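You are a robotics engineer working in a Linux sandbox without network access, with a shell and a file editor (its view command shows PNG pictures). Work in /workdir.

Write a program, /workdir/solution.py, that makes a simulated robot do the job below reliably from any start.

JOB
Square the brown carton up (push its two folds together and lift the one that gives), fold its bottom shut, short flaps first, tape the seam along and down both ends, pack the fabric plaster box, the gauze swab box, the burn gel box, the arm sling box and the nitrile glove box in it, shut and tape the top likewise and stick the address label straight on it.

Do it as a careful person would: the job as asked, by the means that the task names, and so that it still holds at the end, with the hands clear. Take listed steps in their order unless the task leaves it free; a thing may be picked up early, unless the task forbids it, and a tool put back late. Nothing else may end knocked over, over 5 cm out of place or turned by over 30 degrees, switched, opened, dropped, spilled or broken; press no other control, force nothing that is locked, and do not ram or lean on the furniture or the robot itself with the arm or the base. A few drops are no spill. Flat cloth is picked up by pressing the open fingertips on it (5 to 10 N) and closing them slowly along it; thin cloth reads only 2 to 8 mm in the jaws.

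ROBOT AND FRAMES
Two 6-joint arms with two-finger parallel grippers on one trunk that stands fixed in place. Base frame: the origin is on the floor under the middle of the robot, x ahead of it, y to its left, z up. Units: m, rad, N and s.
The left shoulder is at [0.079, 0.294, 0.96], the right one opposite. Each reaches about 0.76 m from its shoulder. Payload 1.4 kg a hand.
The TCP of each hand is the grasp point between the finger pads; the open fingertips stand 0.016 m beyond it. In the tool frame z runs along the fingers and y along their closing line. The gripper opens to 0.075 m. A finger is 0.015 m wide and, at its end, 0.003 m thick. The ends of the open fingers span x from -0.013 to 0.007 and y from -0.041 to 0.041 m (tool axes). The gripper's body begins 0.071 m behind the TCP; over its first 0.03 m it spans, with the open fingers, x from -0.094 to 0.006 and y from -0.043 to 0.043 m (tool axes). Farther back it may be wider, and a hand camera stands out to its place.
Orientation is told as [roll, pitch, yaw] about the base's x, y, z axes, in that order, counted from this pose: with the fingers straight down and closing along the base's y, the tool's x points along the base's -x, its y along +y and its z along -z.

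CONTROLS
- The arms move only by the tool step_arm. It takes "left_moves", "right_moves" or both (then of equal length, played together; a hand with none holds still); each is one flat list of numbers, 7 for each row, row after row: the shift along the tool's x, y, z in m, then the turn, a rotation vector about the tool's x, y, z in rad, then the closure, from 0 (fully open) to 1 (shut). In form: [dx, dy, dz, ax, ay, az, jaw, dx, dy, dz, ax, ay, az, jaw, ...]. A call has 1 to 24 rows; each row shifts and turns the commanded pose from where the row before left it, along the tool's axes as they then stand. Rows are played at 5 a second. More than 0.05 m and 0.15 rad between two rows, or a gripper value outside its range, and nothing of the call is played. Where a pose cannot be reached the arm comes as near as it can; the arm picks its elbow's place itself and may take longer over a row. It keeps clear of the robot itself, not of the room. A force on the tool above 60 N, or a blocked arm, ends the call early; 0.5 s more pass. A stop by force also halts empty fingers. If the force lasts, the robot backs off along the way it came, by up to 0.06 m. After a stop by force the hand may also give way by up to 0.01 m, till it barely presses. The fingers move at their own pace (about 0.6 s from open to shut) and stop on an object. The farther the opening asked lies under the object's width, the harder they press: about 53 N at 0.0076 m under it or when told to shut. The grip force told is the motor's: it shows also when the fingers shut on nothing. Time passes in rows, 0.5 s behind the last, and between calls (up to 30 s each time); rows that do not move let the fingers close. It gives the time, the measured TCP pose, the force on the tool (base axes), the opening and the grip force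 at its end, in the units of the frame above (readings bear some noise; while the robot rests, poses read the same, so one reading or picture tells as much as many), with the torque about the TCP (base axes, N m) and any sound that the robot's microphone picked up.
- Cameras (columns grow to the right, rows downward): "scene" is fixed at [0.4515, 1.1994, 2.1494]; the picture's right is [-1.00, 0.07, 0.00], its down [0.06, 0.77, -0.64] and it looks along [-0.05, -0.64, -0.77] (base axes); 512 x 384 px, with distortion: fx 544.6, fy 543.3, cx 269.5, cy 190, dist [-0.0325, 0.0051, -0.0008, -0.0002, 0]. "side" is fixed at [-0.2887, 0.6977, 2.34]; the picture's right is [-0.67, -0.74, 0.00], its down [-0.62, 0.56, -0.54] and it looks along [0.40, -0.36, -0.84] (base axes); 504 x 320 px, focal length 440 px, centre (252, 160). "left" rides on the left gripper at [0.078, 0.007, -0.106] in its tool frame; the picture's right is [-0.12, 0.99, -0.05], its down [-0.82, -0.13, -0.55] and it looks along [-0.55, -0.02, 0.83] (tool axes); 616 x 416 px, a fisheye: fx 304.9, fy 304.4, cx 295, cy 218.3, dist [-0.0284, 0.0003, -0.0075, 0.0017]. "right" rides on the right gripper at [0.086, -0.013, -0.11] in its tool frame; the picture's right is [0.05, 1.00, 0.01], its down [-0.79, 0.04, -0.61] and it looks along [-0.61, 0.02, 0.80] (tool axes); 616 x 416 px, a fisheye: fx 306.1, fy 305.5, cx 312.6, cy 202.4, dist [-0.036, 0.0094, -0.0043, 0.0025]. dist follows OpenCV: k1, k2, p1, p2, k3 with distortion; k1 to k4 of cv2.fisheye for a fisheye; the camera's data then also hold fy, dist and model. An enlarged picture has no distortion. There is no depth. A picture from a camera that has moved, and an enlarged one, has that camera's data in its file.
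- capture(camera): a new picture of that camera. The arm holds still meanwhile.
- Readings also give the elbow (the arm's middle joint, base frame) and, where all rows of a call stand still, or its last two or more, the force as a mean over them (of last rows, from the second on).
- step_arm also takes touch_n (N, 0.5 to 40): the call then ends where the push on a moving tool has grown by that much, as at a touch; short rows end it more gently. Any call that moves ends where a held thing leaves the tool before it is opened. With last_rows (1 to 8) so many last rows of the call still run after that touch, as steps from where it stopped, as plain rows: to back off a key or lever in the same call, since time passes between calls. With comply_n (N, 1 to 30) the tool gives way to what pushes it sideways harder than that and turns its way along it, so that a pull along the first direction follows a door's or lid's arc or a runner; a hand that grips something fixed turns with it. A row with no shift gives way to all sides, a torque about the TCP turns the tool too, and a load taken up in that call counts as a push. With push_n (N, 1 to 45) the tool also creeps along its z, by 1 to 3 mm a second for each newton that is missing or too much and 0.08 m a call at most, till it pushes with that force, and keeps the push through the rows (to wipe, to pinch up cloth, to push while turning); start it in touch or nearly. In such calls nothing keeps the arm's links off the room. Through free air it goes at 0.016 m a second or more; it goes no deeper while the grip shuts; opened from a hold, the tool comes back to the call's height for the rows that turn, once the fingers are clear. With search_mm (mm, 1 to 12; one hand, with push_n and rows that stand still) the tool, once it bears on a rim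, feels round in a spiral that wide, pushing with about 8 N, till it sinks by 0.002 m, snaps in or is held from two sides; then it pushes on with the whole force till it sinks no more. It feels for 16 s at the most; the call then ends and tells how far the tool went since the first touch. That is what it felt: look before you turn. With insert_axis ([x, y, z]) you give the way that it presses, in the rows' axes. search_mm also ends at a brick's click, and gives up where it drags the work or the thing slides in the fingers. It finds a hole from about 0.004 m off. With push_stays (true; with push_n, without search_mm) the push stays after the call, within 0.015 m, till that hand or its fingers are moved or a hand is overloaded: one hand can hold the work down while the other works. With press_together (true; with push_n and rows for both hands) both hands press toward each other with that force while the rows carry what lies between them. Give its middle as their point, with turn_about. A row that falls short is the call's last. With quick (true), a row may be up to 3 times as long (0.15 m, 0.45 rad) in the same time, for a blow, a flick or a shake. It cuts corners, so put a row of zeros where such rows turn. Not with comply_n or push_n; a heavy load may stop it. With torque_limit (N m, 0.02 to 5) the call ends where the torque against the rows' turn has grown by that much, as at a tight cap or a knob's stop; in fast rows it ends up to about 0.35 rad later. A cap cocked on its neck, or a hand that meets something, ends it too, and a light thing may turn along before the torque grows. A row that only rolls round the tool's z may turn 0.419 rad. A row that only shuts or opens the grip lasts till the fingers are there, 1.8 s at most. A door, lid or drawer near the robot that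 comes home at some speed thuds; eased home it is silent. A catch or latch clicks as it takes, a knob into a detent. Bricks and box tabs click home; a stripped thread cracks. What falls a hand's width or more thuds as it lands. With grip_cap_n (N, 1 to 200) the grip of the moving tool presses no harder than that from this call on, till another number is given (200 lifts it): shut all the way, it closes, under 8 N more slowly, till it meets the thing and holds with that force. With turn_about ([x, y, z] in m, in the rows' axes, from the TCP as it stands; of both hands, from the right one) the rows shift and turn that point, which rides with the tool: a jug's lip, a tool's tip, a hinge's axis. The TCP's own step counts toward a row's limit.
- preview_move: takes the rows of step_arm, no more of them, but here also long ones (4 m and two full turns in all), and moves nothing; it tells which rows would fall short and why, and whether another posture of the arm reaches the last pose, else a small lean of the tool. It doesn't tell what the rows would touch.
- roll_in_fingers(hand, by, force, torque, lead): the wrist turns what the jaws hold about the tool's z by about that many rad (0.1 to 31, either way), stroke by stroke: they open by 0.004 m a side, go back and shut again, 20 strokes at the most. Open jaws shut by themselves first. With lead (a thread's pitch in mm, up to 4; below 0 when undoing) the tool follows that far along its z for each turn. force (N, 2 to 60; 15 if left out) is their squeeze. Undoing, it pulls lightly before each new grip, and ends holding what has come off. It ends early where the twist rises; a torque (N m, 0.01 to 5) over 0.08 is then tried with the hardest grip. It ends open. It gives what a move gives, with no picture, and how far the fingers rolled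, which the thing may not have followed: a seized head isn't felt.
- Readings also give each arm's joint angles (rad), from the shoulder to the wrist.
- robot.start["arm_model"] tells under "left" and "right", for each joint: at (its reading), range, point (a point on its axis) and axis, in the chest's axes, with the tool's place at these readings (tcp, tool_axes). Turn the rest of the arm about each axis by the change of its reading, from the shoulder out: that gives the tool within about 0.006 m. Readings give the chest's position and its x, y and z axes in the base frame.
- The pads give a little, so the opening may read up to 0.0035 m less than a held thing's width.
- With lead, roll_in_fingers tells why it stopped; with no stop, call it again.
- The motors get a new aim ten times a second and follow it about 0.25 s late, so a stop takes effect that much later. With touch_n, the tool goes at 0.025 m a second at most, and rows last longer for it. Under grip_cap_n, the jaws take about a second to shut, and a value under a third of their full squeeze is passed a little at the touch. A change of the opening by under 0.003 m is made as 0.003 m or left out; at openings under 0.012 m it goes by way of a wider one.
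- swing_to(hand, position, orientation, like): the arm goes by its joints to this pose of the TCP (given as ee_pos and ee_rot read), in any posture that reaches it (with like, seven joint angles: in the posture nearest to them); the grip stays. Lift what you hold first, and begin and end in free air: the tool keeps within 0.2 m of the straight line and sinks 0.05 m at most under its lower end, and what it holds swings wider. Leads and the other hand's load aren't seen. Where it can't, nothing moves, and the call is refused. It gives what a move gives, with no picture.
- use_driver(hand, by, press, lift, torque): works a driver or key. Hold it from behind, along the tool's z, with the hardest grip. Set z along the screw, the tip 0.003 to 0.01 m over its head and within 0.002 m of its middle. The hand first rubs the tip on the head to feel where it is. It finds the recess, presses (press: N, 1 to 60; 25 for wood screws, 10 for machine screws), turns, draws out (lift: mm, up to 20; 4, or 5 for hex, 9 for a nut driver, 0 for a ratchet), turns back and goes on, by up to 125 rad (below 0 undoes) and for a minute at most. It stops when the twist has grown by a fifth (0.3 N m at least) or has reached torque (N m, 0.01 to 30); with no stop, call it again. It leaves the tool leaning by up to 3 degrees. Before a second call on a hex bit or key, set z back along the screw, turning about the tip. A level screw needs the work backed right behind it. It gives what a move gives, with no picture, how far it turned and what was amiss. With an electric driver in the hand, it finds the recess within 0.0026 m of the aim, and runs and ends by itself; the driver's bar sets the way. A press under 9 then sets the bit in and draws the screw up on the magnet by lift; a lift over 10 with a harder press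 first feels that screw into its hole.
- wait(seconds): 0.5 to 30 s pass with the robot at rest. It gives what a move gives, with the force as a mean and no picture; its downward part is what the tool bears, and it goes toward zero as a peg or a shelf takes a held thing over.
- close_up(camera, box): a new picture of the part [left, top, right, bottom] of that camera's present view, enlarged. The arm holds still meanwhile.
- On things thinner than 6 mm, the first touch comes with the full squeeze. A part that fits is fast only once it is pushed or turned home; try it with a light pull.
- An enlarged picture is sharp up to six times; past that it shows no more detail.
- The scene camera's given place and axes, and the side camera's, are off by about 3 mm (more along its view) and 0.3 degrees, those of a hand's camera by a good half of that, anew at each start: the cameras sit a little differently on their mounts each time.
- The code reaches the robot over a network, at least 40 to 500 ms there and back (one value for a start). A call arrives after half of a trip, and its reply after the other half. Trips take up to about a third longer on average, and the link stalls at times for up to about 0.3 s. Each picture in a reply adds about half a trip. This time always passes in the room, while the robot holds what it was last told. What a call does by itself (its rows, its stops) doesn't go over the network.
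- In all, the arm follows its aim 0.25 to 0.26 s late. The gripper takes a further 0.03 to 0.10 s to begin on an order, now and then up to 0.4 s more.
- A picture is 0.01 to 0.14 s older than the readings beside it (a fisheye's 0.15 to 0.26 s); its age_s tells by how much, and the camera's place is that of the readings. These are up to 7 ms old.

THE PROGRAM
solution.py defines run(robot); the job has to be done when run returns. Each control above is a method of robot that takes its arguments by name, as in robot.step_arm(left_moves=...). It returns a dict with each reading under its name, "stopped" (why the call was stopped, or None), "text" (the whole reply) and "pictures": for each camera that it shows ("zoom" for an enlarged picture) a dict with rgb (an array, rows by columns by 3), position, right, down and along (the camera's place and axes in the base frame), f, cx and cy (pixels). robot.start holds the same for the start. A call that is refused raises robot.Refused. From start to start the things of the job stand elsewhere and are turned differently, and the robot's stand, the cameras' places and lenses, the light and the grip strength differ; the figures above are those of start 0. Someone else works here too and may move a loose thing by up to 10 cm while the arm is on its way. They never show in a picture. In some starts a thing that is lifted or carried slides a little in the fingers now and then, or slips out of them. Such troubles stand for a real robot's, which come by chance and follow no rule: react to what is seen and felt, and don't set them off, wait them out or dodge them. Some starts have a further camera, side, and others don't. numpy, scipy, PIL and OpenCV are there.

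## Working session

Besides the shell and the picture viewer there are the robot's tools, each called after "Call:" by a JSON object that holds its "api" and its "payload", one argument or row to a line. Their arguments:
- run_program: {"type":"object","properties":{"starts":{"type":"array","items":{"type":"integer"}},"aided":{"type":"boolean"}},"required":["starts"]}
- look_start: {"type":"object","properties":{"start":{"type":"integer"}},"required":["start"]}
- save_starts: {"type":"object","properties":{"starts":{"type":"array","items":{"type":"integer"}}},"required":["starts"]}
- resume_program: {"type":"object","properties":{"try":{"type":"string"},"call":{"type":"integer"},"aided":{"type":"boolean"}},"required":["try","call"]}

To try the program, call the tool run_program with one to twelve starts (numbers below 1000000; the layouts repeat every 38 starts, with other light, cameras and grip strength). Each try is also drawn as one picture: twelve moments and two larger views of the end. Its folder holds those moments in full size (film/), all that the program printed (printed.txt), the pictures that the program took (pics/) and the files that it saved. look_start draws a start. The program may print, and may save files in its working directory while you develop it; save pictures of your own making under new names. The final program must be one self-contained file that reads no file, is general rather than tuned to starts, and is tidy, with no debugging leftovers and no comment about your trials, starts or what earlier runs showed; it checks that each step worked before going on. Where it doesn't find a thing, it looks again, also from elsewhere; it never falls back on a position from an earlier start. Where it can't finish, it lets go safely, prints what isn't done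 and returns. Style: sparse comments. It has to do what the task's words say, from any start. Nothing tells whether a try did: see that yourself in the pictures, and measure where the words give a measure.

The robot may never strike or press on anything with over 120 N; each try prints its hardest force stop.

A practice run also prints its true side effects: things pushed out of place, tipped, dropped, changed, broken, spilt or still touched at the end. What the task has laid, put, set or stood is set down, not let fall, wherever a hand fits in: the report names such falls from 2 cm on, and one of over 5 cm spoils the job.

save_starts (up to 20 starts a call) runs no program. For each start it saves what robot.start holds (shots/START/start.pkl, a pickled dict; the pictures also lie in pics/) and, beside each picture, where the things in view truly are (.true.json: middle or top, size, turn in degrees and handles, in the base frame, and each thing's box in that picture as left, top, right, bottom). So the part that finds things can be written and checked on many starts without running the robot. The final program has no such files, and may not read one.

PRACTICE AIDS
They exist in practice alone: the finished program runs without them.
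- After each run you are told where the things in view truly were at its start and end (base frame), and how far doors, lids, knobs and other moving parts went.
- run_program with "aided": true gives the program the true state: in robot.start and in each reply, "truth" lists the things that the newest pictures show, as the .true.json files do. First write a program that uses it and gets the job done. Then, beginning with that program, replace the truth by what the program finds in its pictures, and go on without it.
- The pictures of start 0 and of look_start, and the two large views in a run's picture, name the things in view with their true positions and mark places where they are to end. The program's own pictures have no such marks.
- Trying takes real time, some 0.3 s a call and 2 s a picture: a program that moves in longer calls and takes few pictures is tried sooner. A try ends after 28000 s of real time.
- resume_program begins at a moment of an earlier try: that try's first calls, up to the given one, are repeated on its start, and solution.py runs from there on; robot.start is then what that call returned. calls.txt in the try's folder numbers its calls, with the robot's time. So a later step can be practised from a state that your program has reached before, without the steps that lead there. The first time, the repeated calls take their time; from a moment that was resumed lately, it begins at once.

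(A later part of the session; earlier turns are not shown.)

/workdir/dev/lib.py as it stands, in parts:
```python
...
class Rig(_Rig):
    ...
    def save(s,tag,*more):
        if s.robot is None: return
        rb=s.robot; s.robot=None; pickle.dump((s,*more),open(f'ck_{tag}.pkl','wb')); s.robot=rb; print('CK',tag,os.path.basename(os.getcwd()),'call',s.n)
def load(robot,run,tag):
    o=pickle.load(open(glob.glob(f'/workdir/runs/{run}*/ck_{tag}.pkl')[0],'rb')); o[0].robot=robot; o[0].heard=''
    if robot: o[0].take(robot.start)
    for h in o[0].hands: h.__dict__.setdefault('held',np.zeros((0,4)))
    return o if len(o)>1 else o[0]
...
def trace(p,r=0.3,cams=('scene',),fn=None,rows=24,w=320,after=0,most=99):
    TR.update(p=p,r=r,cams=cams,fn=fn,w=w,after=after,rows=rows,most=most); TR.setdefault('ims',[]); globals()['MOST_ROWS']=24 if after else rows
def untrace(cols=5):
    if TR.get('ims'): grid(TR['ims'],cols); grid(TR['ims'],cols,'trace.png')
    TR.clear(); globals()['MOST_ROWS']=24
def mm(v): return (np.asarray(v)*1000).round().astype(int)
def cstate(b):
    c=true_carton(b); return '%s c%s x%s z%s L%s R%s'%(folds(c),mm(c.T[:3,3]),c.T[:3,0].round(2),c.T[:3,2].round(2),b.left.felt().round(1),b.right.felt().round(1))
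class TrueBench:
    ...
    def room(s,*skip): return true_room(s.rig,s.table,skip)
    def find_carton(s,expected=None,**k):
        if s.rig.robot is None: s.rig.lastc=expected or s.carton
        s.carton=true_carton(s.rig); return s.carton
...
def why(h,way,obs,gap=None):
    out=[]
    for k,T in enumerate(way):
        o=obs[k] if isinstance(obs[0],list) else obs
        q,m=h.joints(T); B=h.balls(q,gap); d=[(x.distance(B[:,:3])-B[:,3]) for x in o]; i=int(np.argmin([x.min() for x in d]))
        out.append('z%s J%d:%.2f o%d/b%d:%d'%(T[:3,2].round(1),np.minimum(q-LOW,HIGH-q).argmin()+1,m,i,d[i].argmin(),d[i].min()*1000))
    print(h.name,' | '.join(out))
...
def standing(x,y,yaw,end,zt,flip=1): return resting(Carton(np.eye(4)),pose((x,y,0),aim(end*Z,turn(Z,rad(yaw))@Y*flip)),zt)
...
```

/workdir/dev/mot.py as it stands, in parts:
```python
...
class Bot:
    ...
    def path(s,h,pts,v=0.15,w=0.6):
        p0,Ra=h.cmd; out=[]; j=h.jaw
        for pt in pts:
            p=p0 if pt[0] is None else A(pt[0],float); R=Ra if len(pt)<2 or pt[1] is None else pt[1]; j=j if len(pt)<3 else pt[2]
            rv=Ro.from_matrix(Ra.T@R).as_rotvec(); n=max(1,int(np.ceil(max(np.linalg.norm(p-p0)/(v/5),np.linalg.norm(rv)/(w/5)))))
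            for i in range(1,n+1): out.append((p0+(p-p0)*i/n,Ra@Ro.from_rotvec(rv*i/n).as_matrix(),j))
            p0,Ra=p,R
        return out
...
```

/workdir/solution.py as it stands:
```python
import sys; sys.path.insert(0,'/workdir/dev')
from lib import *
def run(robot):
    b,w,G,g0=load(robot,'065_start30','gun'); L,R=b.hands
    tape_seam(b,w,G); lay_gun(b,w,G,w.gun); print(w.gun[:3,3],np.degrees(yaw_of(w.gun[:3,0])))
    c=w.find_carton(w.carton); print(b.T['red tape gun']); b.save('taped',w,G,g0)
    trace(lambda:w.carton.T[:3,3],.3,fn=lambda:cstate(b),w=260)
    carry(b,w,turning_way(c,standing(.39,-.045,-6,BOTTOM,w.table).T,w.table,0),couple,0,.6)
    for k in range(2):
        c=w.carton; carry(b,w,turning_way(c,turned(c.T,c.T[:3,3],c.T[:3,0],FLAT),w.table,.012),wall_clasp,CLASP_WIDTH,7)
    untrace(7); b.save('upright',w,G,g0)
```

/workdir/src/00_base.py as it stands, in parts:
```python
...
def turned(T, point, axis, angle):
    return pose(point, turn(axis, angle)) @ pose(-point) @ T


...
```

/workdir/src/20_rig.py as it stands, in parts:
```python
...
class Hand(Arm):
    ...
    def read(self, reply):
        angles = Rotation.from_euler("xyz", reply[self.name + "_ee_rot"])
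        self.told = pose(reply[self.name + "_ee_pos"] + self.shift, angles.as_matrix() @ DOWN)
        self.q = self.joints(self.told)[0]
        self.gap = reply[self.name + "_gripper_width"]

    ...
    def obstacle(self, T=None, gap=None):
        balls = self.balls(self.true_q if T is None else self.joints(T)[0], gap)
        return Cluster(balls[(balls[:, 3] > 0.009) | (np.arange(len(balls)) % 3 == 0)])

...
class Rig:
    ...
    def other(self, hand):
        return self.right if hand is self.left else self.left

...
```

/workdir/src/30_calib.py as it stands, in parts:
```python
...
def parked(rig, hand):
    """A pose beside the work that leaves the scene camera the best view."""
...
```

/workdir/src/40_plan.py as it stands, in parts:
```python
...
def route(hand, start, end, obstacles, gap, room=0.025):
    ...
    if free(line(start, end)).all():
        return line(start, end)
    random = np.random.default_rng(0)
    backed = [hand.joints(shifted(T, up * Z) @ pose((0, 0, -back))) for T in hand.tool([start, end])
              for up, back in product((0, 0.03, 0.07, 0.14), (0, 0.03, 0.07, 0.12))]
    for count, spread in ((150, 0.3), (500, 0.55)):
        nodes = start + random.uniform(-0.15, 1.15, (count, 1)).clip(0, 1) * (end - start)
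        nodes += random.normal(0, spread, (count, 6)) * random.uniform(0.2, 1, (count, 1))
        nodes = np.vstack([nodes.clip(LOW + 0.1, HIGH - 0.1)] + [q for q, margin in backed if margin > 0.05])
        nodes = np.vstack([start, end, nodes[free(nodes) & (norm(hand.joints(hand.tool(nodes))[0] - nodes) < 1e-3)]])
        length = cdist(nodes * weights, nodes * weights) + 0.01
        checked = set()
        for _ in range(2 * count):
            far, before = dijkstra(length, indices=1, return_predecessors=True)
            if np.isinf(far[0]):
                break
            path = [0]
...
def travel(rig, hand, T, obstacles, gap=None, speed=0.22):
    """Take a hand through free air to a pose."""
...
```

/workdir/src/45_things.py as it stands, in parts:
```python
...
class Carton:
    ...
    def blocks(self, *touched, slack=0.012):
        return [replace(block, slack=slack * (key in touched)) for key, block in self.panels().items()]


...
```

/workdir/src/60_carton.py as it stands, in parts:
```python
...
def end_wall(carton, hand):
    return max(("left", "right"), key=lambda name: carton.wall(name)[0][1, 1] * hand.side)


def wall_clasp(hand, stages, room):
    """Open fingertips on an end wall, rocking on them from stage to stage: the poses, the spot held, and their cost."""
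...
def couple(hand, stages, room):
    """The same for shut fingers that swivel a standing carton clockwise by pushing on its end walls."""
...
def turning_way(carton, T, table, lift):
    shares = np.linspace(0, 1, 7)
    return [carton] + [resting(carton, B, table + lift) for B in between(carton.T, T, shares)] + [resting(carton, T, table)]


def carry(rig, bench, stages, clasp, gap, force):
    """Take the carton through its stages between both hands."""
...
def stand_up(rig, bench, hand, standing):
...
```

```bash
cd /workdir && cat > dev/t.py <<'E'
import sys; sys.path.insert(0,'/workdir/dev')
from lib import *
b,w,G,g0=load(None,'065_start30','gun'); L,R=b.hands; zt=w.table; R.held=L.held; room=w.room()
print([(i,mm(o.T[:2,3])) for i,o in enumerate(room)])
c=standing(.39,-.045,-6,BOTTOM,zt)
for k in range(2):
    st=turning_way(c,turned(c.T,c.T[:3,3],c.T[:3,0],FLAT),zt,.012); c=st[-1]
    for h in b.hands:
        way,_,cost=wall_clasp(h,st,room); print(cost); why(h,way[::4],[room+TRUNK+s.blocks(end_wall(s,h)) for s in st[::4]],.055)
E
python3 dev/t.py
```

```text
[(0, array([750,   0])), (1, array([ 604, -515])), (2, array([334, 222])), (3, array([359, 325])), (4, array([453, 254])), (5, array([ 254, -473])), (6, array([695, 166])), (7, array([ 653, -125])), (8, array([ 332, -304])), (9, array([ 413, -494])), (10, array([ 412, -396])), (11, array([ 412, -396])), (12, array([ 412, -396])), (13, array([ 412, -396]))]
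5.700619922165223
left z[ 0.2 -1.  -0.2] J5:0.30 o19/b3:12 | z[-0.  -0.9 -0.3] J5:0.30 o19/b39:12 | z[-0.3 -0.8 -0.4] J5:0.46 o19/b39:12
112.34073186495638
right z[ 0.4  0.9 -0.1] J4:0.19 o25/b3:12 | z[ 0.2  0.9 -0.3] J5:0.28 o25/b39:12 | z[-0.1  0.9 -0.5] J5:0.47 o8/b68:-2
5.799628451575646
left z[ 0.3 -0.9 -0.2] J4:0.36 o0/b32:11 | z[-0.  -0.9 -0.3] J5:0.30 o19/b39:12 | z[-0.3 -0.9 -0.3] J5:0.29 o19/b39:12
8.889838076590099
right z[ 0.5  0.8 -0.2] J4:0.19 o8/b74:2 | z[ 0.2  0.9 -0.3] J5:0.29 o25/b3:12 | z[-0.1  0.9 -0.4] J4:0.46 o25/b39:12
```

```bash
cd /workdir
sed -i 's/lay_gun(b,w,G,w.gun)/lay_gun(b,w,G,shifted(turned(w.gun,at(w.gun,HANDLE),Z,-.1),vec(.03,-.06,0)))/' solution.py; dev/dry | grep -v sh=
```

```text
  ! limit right 28 29 [-0.1   0.3   2.28  0.47  0.17 -2.09] -0.03
  ! limit right 0 1 [-0.1   0.43  2.32  0.3   0.17 -2.09] -0.03
  ! limit right 0 1 [-0.1   0.43  2.32  0.3   0.17 -2.09] -0.03
  ! limit right 0 1 [-0.1   0.43  2.32  0.3   0.17 -2.09] -0.03
  ! limit right 0 1 [-0.09  0.36  2.31  0.38  0.18 -2.07] -0.01
[ 0.413 -0.44   0.775] -66.91831180523293
{'name': 'red tape gun', 'centre': [0.393, -0.375, 0.834], 'size': [0.307, 0.125, 0.058], 'yaw': -62.0, 'tilt': 0, 'foot_top_z': [0.804, 0.863], 'handles': [[0.333, -0.301, 0.834]]}
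  ! limit right 0 1 [-0.09  0.36  2.31  0.38  0.18 -2.07] -0.01Traceback (most recent call last):
  File "<string>", line 1, in <module>
    import sys; sys.path.insert(0,'/workdir'); import solution; solution.run(None)
                                                                ~~~~~~~~~~~~^^^^^^
  File "/workdir/solution.py", line 10, in run
    c=w.carton; carry(b,w,turning_way(c,turned(c.T,c.T[:3,3],c.T[:3,0],FLAT),w.table,.012),wall_clasp,CLASP_WIDTH,7)
                ~~~~~^^^^^^^^^^^^^^^^^^^^^^^^^^^^^^^^^^^^^^^^^^^^^^^^^^^^^^^^^^^^^^^^^^^^^^^^^^^^^^^^^^^^^^^^^^^^^^^
  File "/workdir/src/60_carton.py", line 71, in carry
    travel(rig, hand, feasible(near.T, plans[hand][2], "clasp the carton"), room + stages[0].blocks(), gap)
                      ~~~~~~~~^^^^^^^^^^^^^^^^^^^^^^^^^^^^^^^^^^^^^^^^^^^^
  File "/workdir/src/65_flaps.py", line 46, in feasible
    raise Failed("there is no room to " + what)
lib.Failed: there is no room to clasp the carton
```

Call:
{"api": "resume_program", "payload": {
  "try": "065_start30",
  "call": 299,
  "aided": true
}}

```text
start 30: the program crashed; ended at 475 s after 104 calls; force stops 0; side effects: rc gun is still touched; picture: runs/067_start30/film.png
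truly, at the start (base frame, m): brown carton middle [0.361, -0.005, 0.746], turned -88.0 degrees; fabric plaster box middle [0.604, -0.515, 0.756], turned -148.0 degrees; brown carton inside top [0.317, -0.007, 0.823], turned -88.0 degrees; gauze swab box middle [0.336, 0.217, 0.762], turned -99.0 degrees; burn gel box middle [0.359, 0.325, 0.758], turned -162.0 degrees; arm sling box middle [0.453, 0.254, 0.758], turned -43.0 degrees; nitrile glove box middle [0.254, -0.473, 0.759], turned 69.0 degrees; address label middle [0.66, 0.171, 0.819], turned -98.0 degrees; red tape gun middle [0.393, -0.344, 0.773], turned -47.0 degrees; brown carton right bottom flap middle [0.282, -0.192, 0.748], turned to -0.0 degrees (shut 90.0, open 0.0); brown carton right wall middle [0.367, -0.19, 0.748], turned to 2.0 degrees (shut 90.0, open 0.0); brown carton back bottom flap middle [0.277, -0.157, 0.754], turned to 0.0 degrees (shut 90.0, open 0.0); brown carton back wall middle [0.366, -0.155, 0.754], turned to 178.0 degrees (shut 90.0, open 0.0); brown carton back top flap middle [0.455, -0.152, 0.754], turned to 0.0 degrees (shut 90.0, open 0.0)
truly, at the end (base frame, m): brown carton middle [0.458, -0.024, 0.87], turned 129.0 degrees; fabric plaster box middle [0.604, -0.515, 0.756], turned -148.0 degrees; brown carton inside top [0.398, -0.072, 0.915], turned 129.0 degrees; gauze swab box middle [0.334, 0.222, 0.762], turned -98.0 degrees; burn gel box middle [0.359, 0.325, 0.758], turned -162.0 degrees; arm sling box middle [0.453, 0.254, 0.758], turned -43.0 degrees; nitrile glove box middle [0.254, -0.473, 0.759], turned 69.0 degrees; address label middle [0.66, 0.171, 0.819], turned -98.0 degrees; red tape gun middle [0.412, -0.441, 0.773], turned -68.0 degrees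; brown carton right wall middle [0.327, 0.017, 0.87], turned to 88.5 degrees (shut 90.0, open 0.0); brown carton right bottom flap middle [0.35, -0.013, 0.917], turned to 90.0 degrees (shut 90.0, open 0.0); brown carton right top flap middle [0.327, 0.017, 0.785], turned to -0.0 degrees (shut 90.0, open 0.0); brown carton front bottom flap middle [0.428, -0.048, 0.921], turned to 90.3 degrees (shut 90.0, open 0.0); brown carton front top flap middle [0.458, -0.024, 0.781], turned to 0.3 degrees (shut 90.0, open 0.0); brown carton back bottom flap middle [0.366, -0.093, 0.921], turned to 90.3 degrees (shut 90.0, open 0.0); brown carton back wall middle [0.336, -0.117, 0.87], turned to 91.5 degrees (shut 90.0, open 0.0)
truly, parts that move: brown carton right bottom flap turns from 90 (shut) to 0 (open) degrees: -0 at the start, -0 to 90 on the way, 90 at the end; brown carton right wall turns from 90 (shut) to 0 (open) degrees: 2 at the start, 2 to 88.5 on the way, 88.5 at the end; brown carton back bottom flap turns from 90 (shut) to 0 (open) degrees: 0 at the start, 0 to 90.3 on the way, 90.3 at the end; brown carton back wall turns from 90 (shut) to 0 (open) degrees: 178 at the start, 91.5 to 178 on the way, 91.5 at the end; brown carton back top flap turns from 90 (shut) to 0 (open) degrees: 0 at the start, 0 to 1.5 on the way, 1.5 at the end; brown carton left wall turns from 90 (shut) to 0 (open) degrees: 88.3 at the start, 88.3 to 88.5 on the way, 88.5 at the end; brown carton left top flap turns from 90 (shut) to 0 (open) degrees: 0 at the start, 0 to 0 on the way, 0 at the end; brown carton left bottom flap turns from 90 (shut) to 0 (open) degrees: 87.7 at the start, 87.7 to 90.1 on the way, 90 at the end
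  SOUND 381 heard snap
  ! limit right 28 29 [-0.1   0.3   2.28  0.47  0.17 -2.09] -0.03
  ! limit right 0 1 [-0.1   0.43  2.32  0.3   0.17 -2.09] -0.03
  ! limit right 0 1 [-0.1   0.43  2.32  0.3   0.17 -2.09] -0.03
  ! limit right 0 1 [-0.1   0.43  2.32  0.3   0.17 -2.09] -0.03
  ! limit right 0 1 [-0.09  0.36  2.31  0.38  0.18 -2.07] -0.01
[ 0.413 -0.44   0.775] -66.91831180523293
{'name': 'red tape gun', 'centre': [0.412, -0.441, 0.773], 'size': [0.307, 0.125, 0.058], 'yaw': -68.0, 'tilt': 0, 'foot_top_z': [0.744, 0.802], 'handles': [[0.361, -0.36, 0.773]]}
CK taped 067_start30 call 395
396 sh=88 bb=90 fb=90 lb=90 rb=90 c[398 -72 870] x[-0.63  0.78 -0.  ] z[-0. -0. -1.] L[ 0.2 -0.3 -0.2] R[ 0.5 -1.1 -2.5]
  ! limit right 0 1 [-0.09  0.36  2.31  0.38  0.18 -2.07] -0.01
400 sh=88 bb=90 fb=90 lb=90 rb=90 c[398 -72 870] x[-0.63  0.78 -0.  ] z[-0. -0. -1.] L[ 0.3 -0.5 -0.4] R[ 0.1 -0.8 -2.1]
Traceback (most recent call last):
  File "solution.py", line 8, in run
    carry(b,w,turning_way(c,standing(.39,-.045,-6,BOTTOM,w.table).T,w.table,0),couple,0,.6)
    ~~~~~^^^^^^^^^^^^^^^^^^^^^^^^^^^^^^^^^^^^^^^^^^^^^^^^^^^^^^^^^^^^^^^^^^^^^^^^^^^^^^^^^^
  File "/workdir/src/60_carton.py", line 71, in carry
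    travel(rig, hand, feasible(near.T, plans[hand][2], "clasp the carton"), room + stages[0].blocks(), gap)
    ~~~~~~^^^^^^^^^^^^^^^^^^^^^^^^^^^^^^^^^^^^^^^^^^^^^^^^^^^^^^^^^^^^^^^^^^^^^^^^^^^^^^^^^^^^^^^^^^^^^^^^^
  File "/workdir/src/40_plan.py", line 119, in travel
    raise Failed("the %s arm finds no free way" % hand.name)
lib.Failed: the right arm finds no free way
```

```bash
cd /workdir && cat > dev/t.py <<'E'
import sys; sys.path.insert(0,'/workdir/dev')
from lib import *
b,w,G,g0=load(None,'067_start30','taped'); L,R=b.hands; zt=w.table; room=w.room(); c=w.carton
print(R.strain/STIFFNESS/STICTION,R.q,mm(R.T[:3,3]),R.gap)
why(R,[R.goal.T],room+TRUNK+c.blocks())
st=turning_way(c,standing(.39,-.045,-6,BOTTOM,w.table).T,w.table,0)
ws={h:couple(h,st,room)[0] for h in b.hands}
for h in b.hands: why(h,ws[h][::4],[room+TRUNK+s.blocks()+[b.other(h).obstacle(T)] for s,T in zip(st[::4],ws[b.other(h)][::4])],0)
c=st[-1]
for k in range(2):
    st=turning_way(c,turned(c.T,c.T[:3,3],c.T[:3,0],FLAT),zt,.012); c=st[-1]
    for h in b.hands:
        way,_,cost=wall_clasp(h,st,room); print(cost); why(h,way[::4],[room+TRUNK+s.blocks(end_wall(s,h)) for s in st[::4]],.055)
E
python3 dev/t.py
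```

```text
[-0.987  0.046  0.182 -0.229 -0.248  0.402] [-0.096  0.353  2.316  0.354  0.179 -2.055] [ 375 -398  790] 0.0598
right z[ 0.1 -0.2 -1. ] J6:-0.01 o8/b4:18
left z[ 0.3 -0.5 -0.8] J3:0.81 o19/b36:1 | z[ 0.3 -0.5 -0.8] J3:0.98 o19/b39:1 | z[ 0.3 -0.5 -0.8] J6:1.04 o19/b39:1
right z[ 0.1  0.6 -0.8] J4:0.73 o25/b3:1 | z[ 0.1  0.6 -0.8] J4:0.84 o25/b3:1 | z[ 0.1  0.6 -0.8] J3:0.84 o25/b3:1
6.116770662373413
left z[ 0.3 -0.9 -0.2] J5:0.45 o19/b39:12 | z[ 0.  -0.9 -0.4] J5:0.44 o19/b39:12 | z[-0.3 -0.9 -0.4] J5:0.44 o0/b68:9
7.616988008758161
right z[ 0.4  0.9 -0.2] J5:0.29 o25/b3:12 | z[ 0.1  0.9 -0.3] J5:0.31 o25/b39:12 | z[-0.2  0.9 -0.4] J4:0.44 o8/b77:4
12.463680798448124
left z[ 0.3 -0.9 -0.3] J4:0.40 o21/b48:8 | z[-0.1 -0.9 -0.3] J5:0.30 o21/b48:11 | z[-0.4 -0.9 -0.4] J4:0.22 o4/b94:0
124.54882096240263
right z[ 0.4  0.9 -0.1] J4:0.13 o8/b87:3 | z[ 0.2  0.9 -0.3] J5:0.30 o8/b72:8 | z[-0.1  0.9 -0.5] J5:0.48 o0/b32:-9
```

```bash
cd /workdir && python3 - <<'E'
s=open('src/40_plan.py').read()
s=s.replace("nodes = np.vstack([nodes.clip(LOW + 0.1, HIGH - 0.1)] + [q for q, margin in backed if margin > 0.05])","nodes = np.vstack([nodes.clip(LOW + 0.1, HIGH - 0.1)] + [q.clip(LOW + 0.05, HIGH - 0.05) for q, _ in backed])")
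open('src/40_plan.py','w').write(s)
E
cat > solution.py <<'E'
import sys; sys.path.insert(0,'/workdir/dev')
from lib import *
def run(robot):
    b,w,G,g0=load(robot,'067_start30','taped'); L,R=b.hands; c=w.carton
    trace(lambda:w.carton.T[:3,3],.3,fn=lambda:cstate(b),w=260)
    carry(b,w,turning_way(c,standing(.39,-.045,-6,BOTTOM,w.table).T,w.table,0),couple,0,.6)
    c=w.carton; carry(b,w,turning_way(c,turned(c.T,c.T[:3,3],c.T[:3,0],FLAT),w.table,.012),wall_clasp,CLASP_WIDTH,7)
    untrace(7); b.save('lying',w,G,g0)
    travel(b,L,parked(b,L),w.room()+w.carton.blocks())
    stand_up(b,w,R,standing(.42,-.04,12,TOP,w.table,-1)); w.find_carton(); print(cstate(b))
    b.save('upright',w,G,g0)
E
dev/dry
```

```text
  ! limit right 0 1 [-0.09  0.36  2.31  0.38  0.18 -2.07] -0.01
0.0
sh=88 bb=90 fb=90 lb=90 rb=90 c[390 -45 822] x[0.1  0.99 0.  ] z[-0.99  0.1   0.  ] L[-0.  0.  0.] R[-0.  0. -0.]
```

Call:
{"api": "resume_program", "payload": {
  "try": "067_start30",
  "call": 395,
  "aided": true
}}

```text
start 30: the program crashed; ended at 475 s after 8 calls; force stops 0; side effects: rc gun is still touched; picture: runs/068_start30/film.png
truly, at the start (base frame, m): brown carton middle [0.361, -0.005, 0.746], turned -88.0 degrees; fabric plaster box middle [0.604, -0.515, 0.756], turned -148.0 degrees; brown carton inside top [0.317, -0.007, 0.823], turned -88.0 degrees; gauze swab box middle [0.336, 0.217, 0.762], turned -99.0 degrees; burn gel box middle [0.359, 0.325, 0.758], turned -162.0 degrees; arm sling box middle [0.453, 0.254, 0.758], turned -43.0 degrees; nitrile glove box middle [0.254, -0.473, 0.759], turned 69.0 degrees; address label middle [0.66, 0.171, 0.819], turned -98.0 degrees; red tape gun middle [0.393, -0.344, 0.773], turned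 -47.0 degrees; brown carton right bottom flap middle [0.282, -0.192, 0.748], turned to -0.0 degrees (shut 90.0, open 0.0); brown carton right wall middle [0.367, -0.19, 0.748], turned to 2.0 degrees (shut 90.0, open 0.0); brown carton back bottom flap middle [0.277, -0.157, 0.754], turned to 0.0 degrees (shut 90.0, open 0.0); brown carton back wall middle [0.366, -0.155, 0.754], turned to 178.0 degrees (shut 90.0, open 0.0); brown carton back top flap middle [0.455, -0.152, 0.754], turned to 0.0 degrees (shut 90.0, open 0.0)
truly, at the end (base frame, m): brown carton middle [0.458, -0.024, 0.87], turned 129.0 degrees; fabric plaster box middle [0.604, -0.515, 0.756], turned -148.0 degrees; brown carton inside top [0.398, -0.072, 0.915], turned 129.0 degrees; gauze swab box middle [0.334, 0.222, 0.762], turned -98.0 degrees; burn gel box middle [0.359, 0.325, 0.758], turned -162.0 degrees; arm sling box middle [0.453, 0.254, 0.758], turned -43.0 degrees; nitrile glove box middle [0.254, -0.473, 0.759], turned 69.0 degrees; address label middle [0.66, 0.171, 0.819], turned -98.0 degrees; red tape gun middle [0.412, -0.441, 0.773], turned -68.0 degrees; brown carton right wall middle [0.327, 0.017, 0.87], turned to 88.5 degrees (shut 90.0, open 0.0); brown carton right bottom flap middle [0.35, -0.013, 0.917], turned to 90.0 degrees (shut 90.0, open 0.0); brown carton right top flap middle [0.327, 0.017, 0.785], turned to -0.0 degrees (shut 90.0, open 0.0); brown carton front bottom flap middle [0.428, -0.048, 0.921], turned to 90.3 degrees (shut 90.0, open 0.0); brown carton front top flap middle [0.458, -0.024, 0.781], turned to 0.3 degrees (shut 90.0, open 0.0); brown carton back bottom flap middle [0.366, -0.093, 0.921], turned to 90.3 degrees (shut 90.0, open 0.0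); brown carton back wall middle [0.336, -0.117, 0.87], turned to 91.5 degrees (shut 90.0, open 0.0)
truly, parts that move: brown carton right bottom flap turns from 90 (shut) to 0 (open) degrees: -0 at the start, -0 to 90 on the way, 90 at the end; brown carton right wall turns from 90 (shut) to 0 (open) degrees: 2 at the start, 2 to 88.5 on the way, 88.5 at the end; brown carton back bottom flap turns from 90 (shut) to 0 (open) degrees: 0 at the start, 0 to 90.3 on the way, 90.3 at the end; brown carton back wall turns from 90 (shut) to 0 (open) degrees: 178 at the start, 91.5 to 178 on the way, 91.5 at the end; brown carton back top flap turns from 90 (shut) to 0 (open) degrees: 0 at the start, 0 to 1.5 on the way, 1.5 at the end; brown carton left wall turns from 90 (shut) to 0 (open) degrees: 88.3 at the start, 88.3 to 88.5 on the way, 88.5 at the end; brown carton left top flap turns from 90 (shut) to 0 (open) degrees: 0 at the start, 0 to 0 on the way, 0 at the end; brown carton left bottom flap turns from 90 (shut) to 0 (open) degrees: 87.7 at the start, 87.7 to 90.1 on the way, 90 at the end
396 sh=88 bb=90 fb=90 lb=90 rb=90 c[398 -72 870] x[-0.63  0.78 -0.  ] z[-0. -0. -1.] L[ 0.1 -0.5 -0.7] R[ 0.6 -1.2 -2.8]
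  ! limit right 0 1 [-0.09  0.36  2.31  0.38  0.18 -2.07] -0.01
400 sh=88 bb=90 fb=90 lb=90 rb=90 c[398 -72 870] x[-0.63  0.78 -0.  ] z[-0. -0. -1.] L[ 0.1 -0.6 -1. ] R[-0.  -0.7 -2. ]
Traceback (most recent call last):
  File "solution.py", line 6, in run
    carry(b,w,turning_way(c,standing(.39,-.045,-6,BOTTOM,w.table).T,w.table,0),couple,0,.6)
    ~~~~~^^^^^^^^^^^^^^^^^^^^^^^^^^^^^^^^^^^^^^^^^^^^^^^^^^^^^^^^^^^^^^^^^^^^^^^^^^^^^^^^^^
  File "/workdir/src/60_carton.py", line 71, in carry
    travel(rig, hand, feasible(near.T, plans[hand][2], "clasp the carton"), room + stages[0].blocks(), gap)
    ~~~~~~^^^^^^^^^^^^^^^^^^^^^^^^^^^^^^^^^^^^^^^^^^^^^^^^^^^^^^^^^^^^^^^^^^^^^^^^^^^^^^^^^^^^^^^^^^^^^^^^^
  File "/workdir/src/40_plan.py", line 119, in travel
    raise Failed("the %s arm finds no free way" % hand.name)
lib.Failed: the right arm finds no free way
```

```bash
cd /workdir && wc -l src/*.py dev/*.py && cat solution.py
```

```text
   214 src/00_base.py
    70 src/10_space.py
   252 src/20_rig.py
   179 src/30_calib.py
   141 src/40_plan.py
    63 src/45_things.py
    78 src/55_square.py
   126 src/60_carton.py
   129 src/65_flaps.py
   145 src/70_tape.py
    25 dev/an.py
    27 dev/an2.py
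    65 dev/ba.py
    52 dev/kin.py
    28 dev/layouts.py
   161 dev/lib.py
    65 dev/mot.py
    13 dev/t.py
    24 dev/t_cal.py
    17 dev/t_cal2.py
    25 dev/t_map.py
     5 dev/t_survey.py
    18 dev/up.py
    40 dev/x_fold.py
    20 dev/x_gun.py
    30 dev/x_tape.py
    37 dev/x_tape1.py
  2049 total
import sys; sys.path.insert(0,'/workdir/dev')
from lib import *
def run(robot):
    b,w,G,g0=load(robot,'067_start30','taped'); L,R=b.hands; c=w.carton
    trace(lambda:w.carton.T[:3,3],.3,fn=lambda:cstate(b),w=260)
    carry(b,w,turning_way(c,standing(.39,-.045,-6,BOTTOM,w.table).T,w.table,0),couple,0,.6)
    c=w.carton; carry(b,w,turning_way(c,turned(c.T,c.T[:3,3],c.T[:3,0],FLAT),w.table,.012),wall_clasp,CLASP_WIDTH,7)
    untrace(7); b.save('lying',w,G,g0)
    travel(b,L,parked(b,L),w.room()+w.carton.blocks())
    stand_up(b,w,R,standing(.42,-.04,12,TOP,w.table,-1)); w.find_carton(); print(cstate(b))
    b.save('upright',w,G,g0)
```

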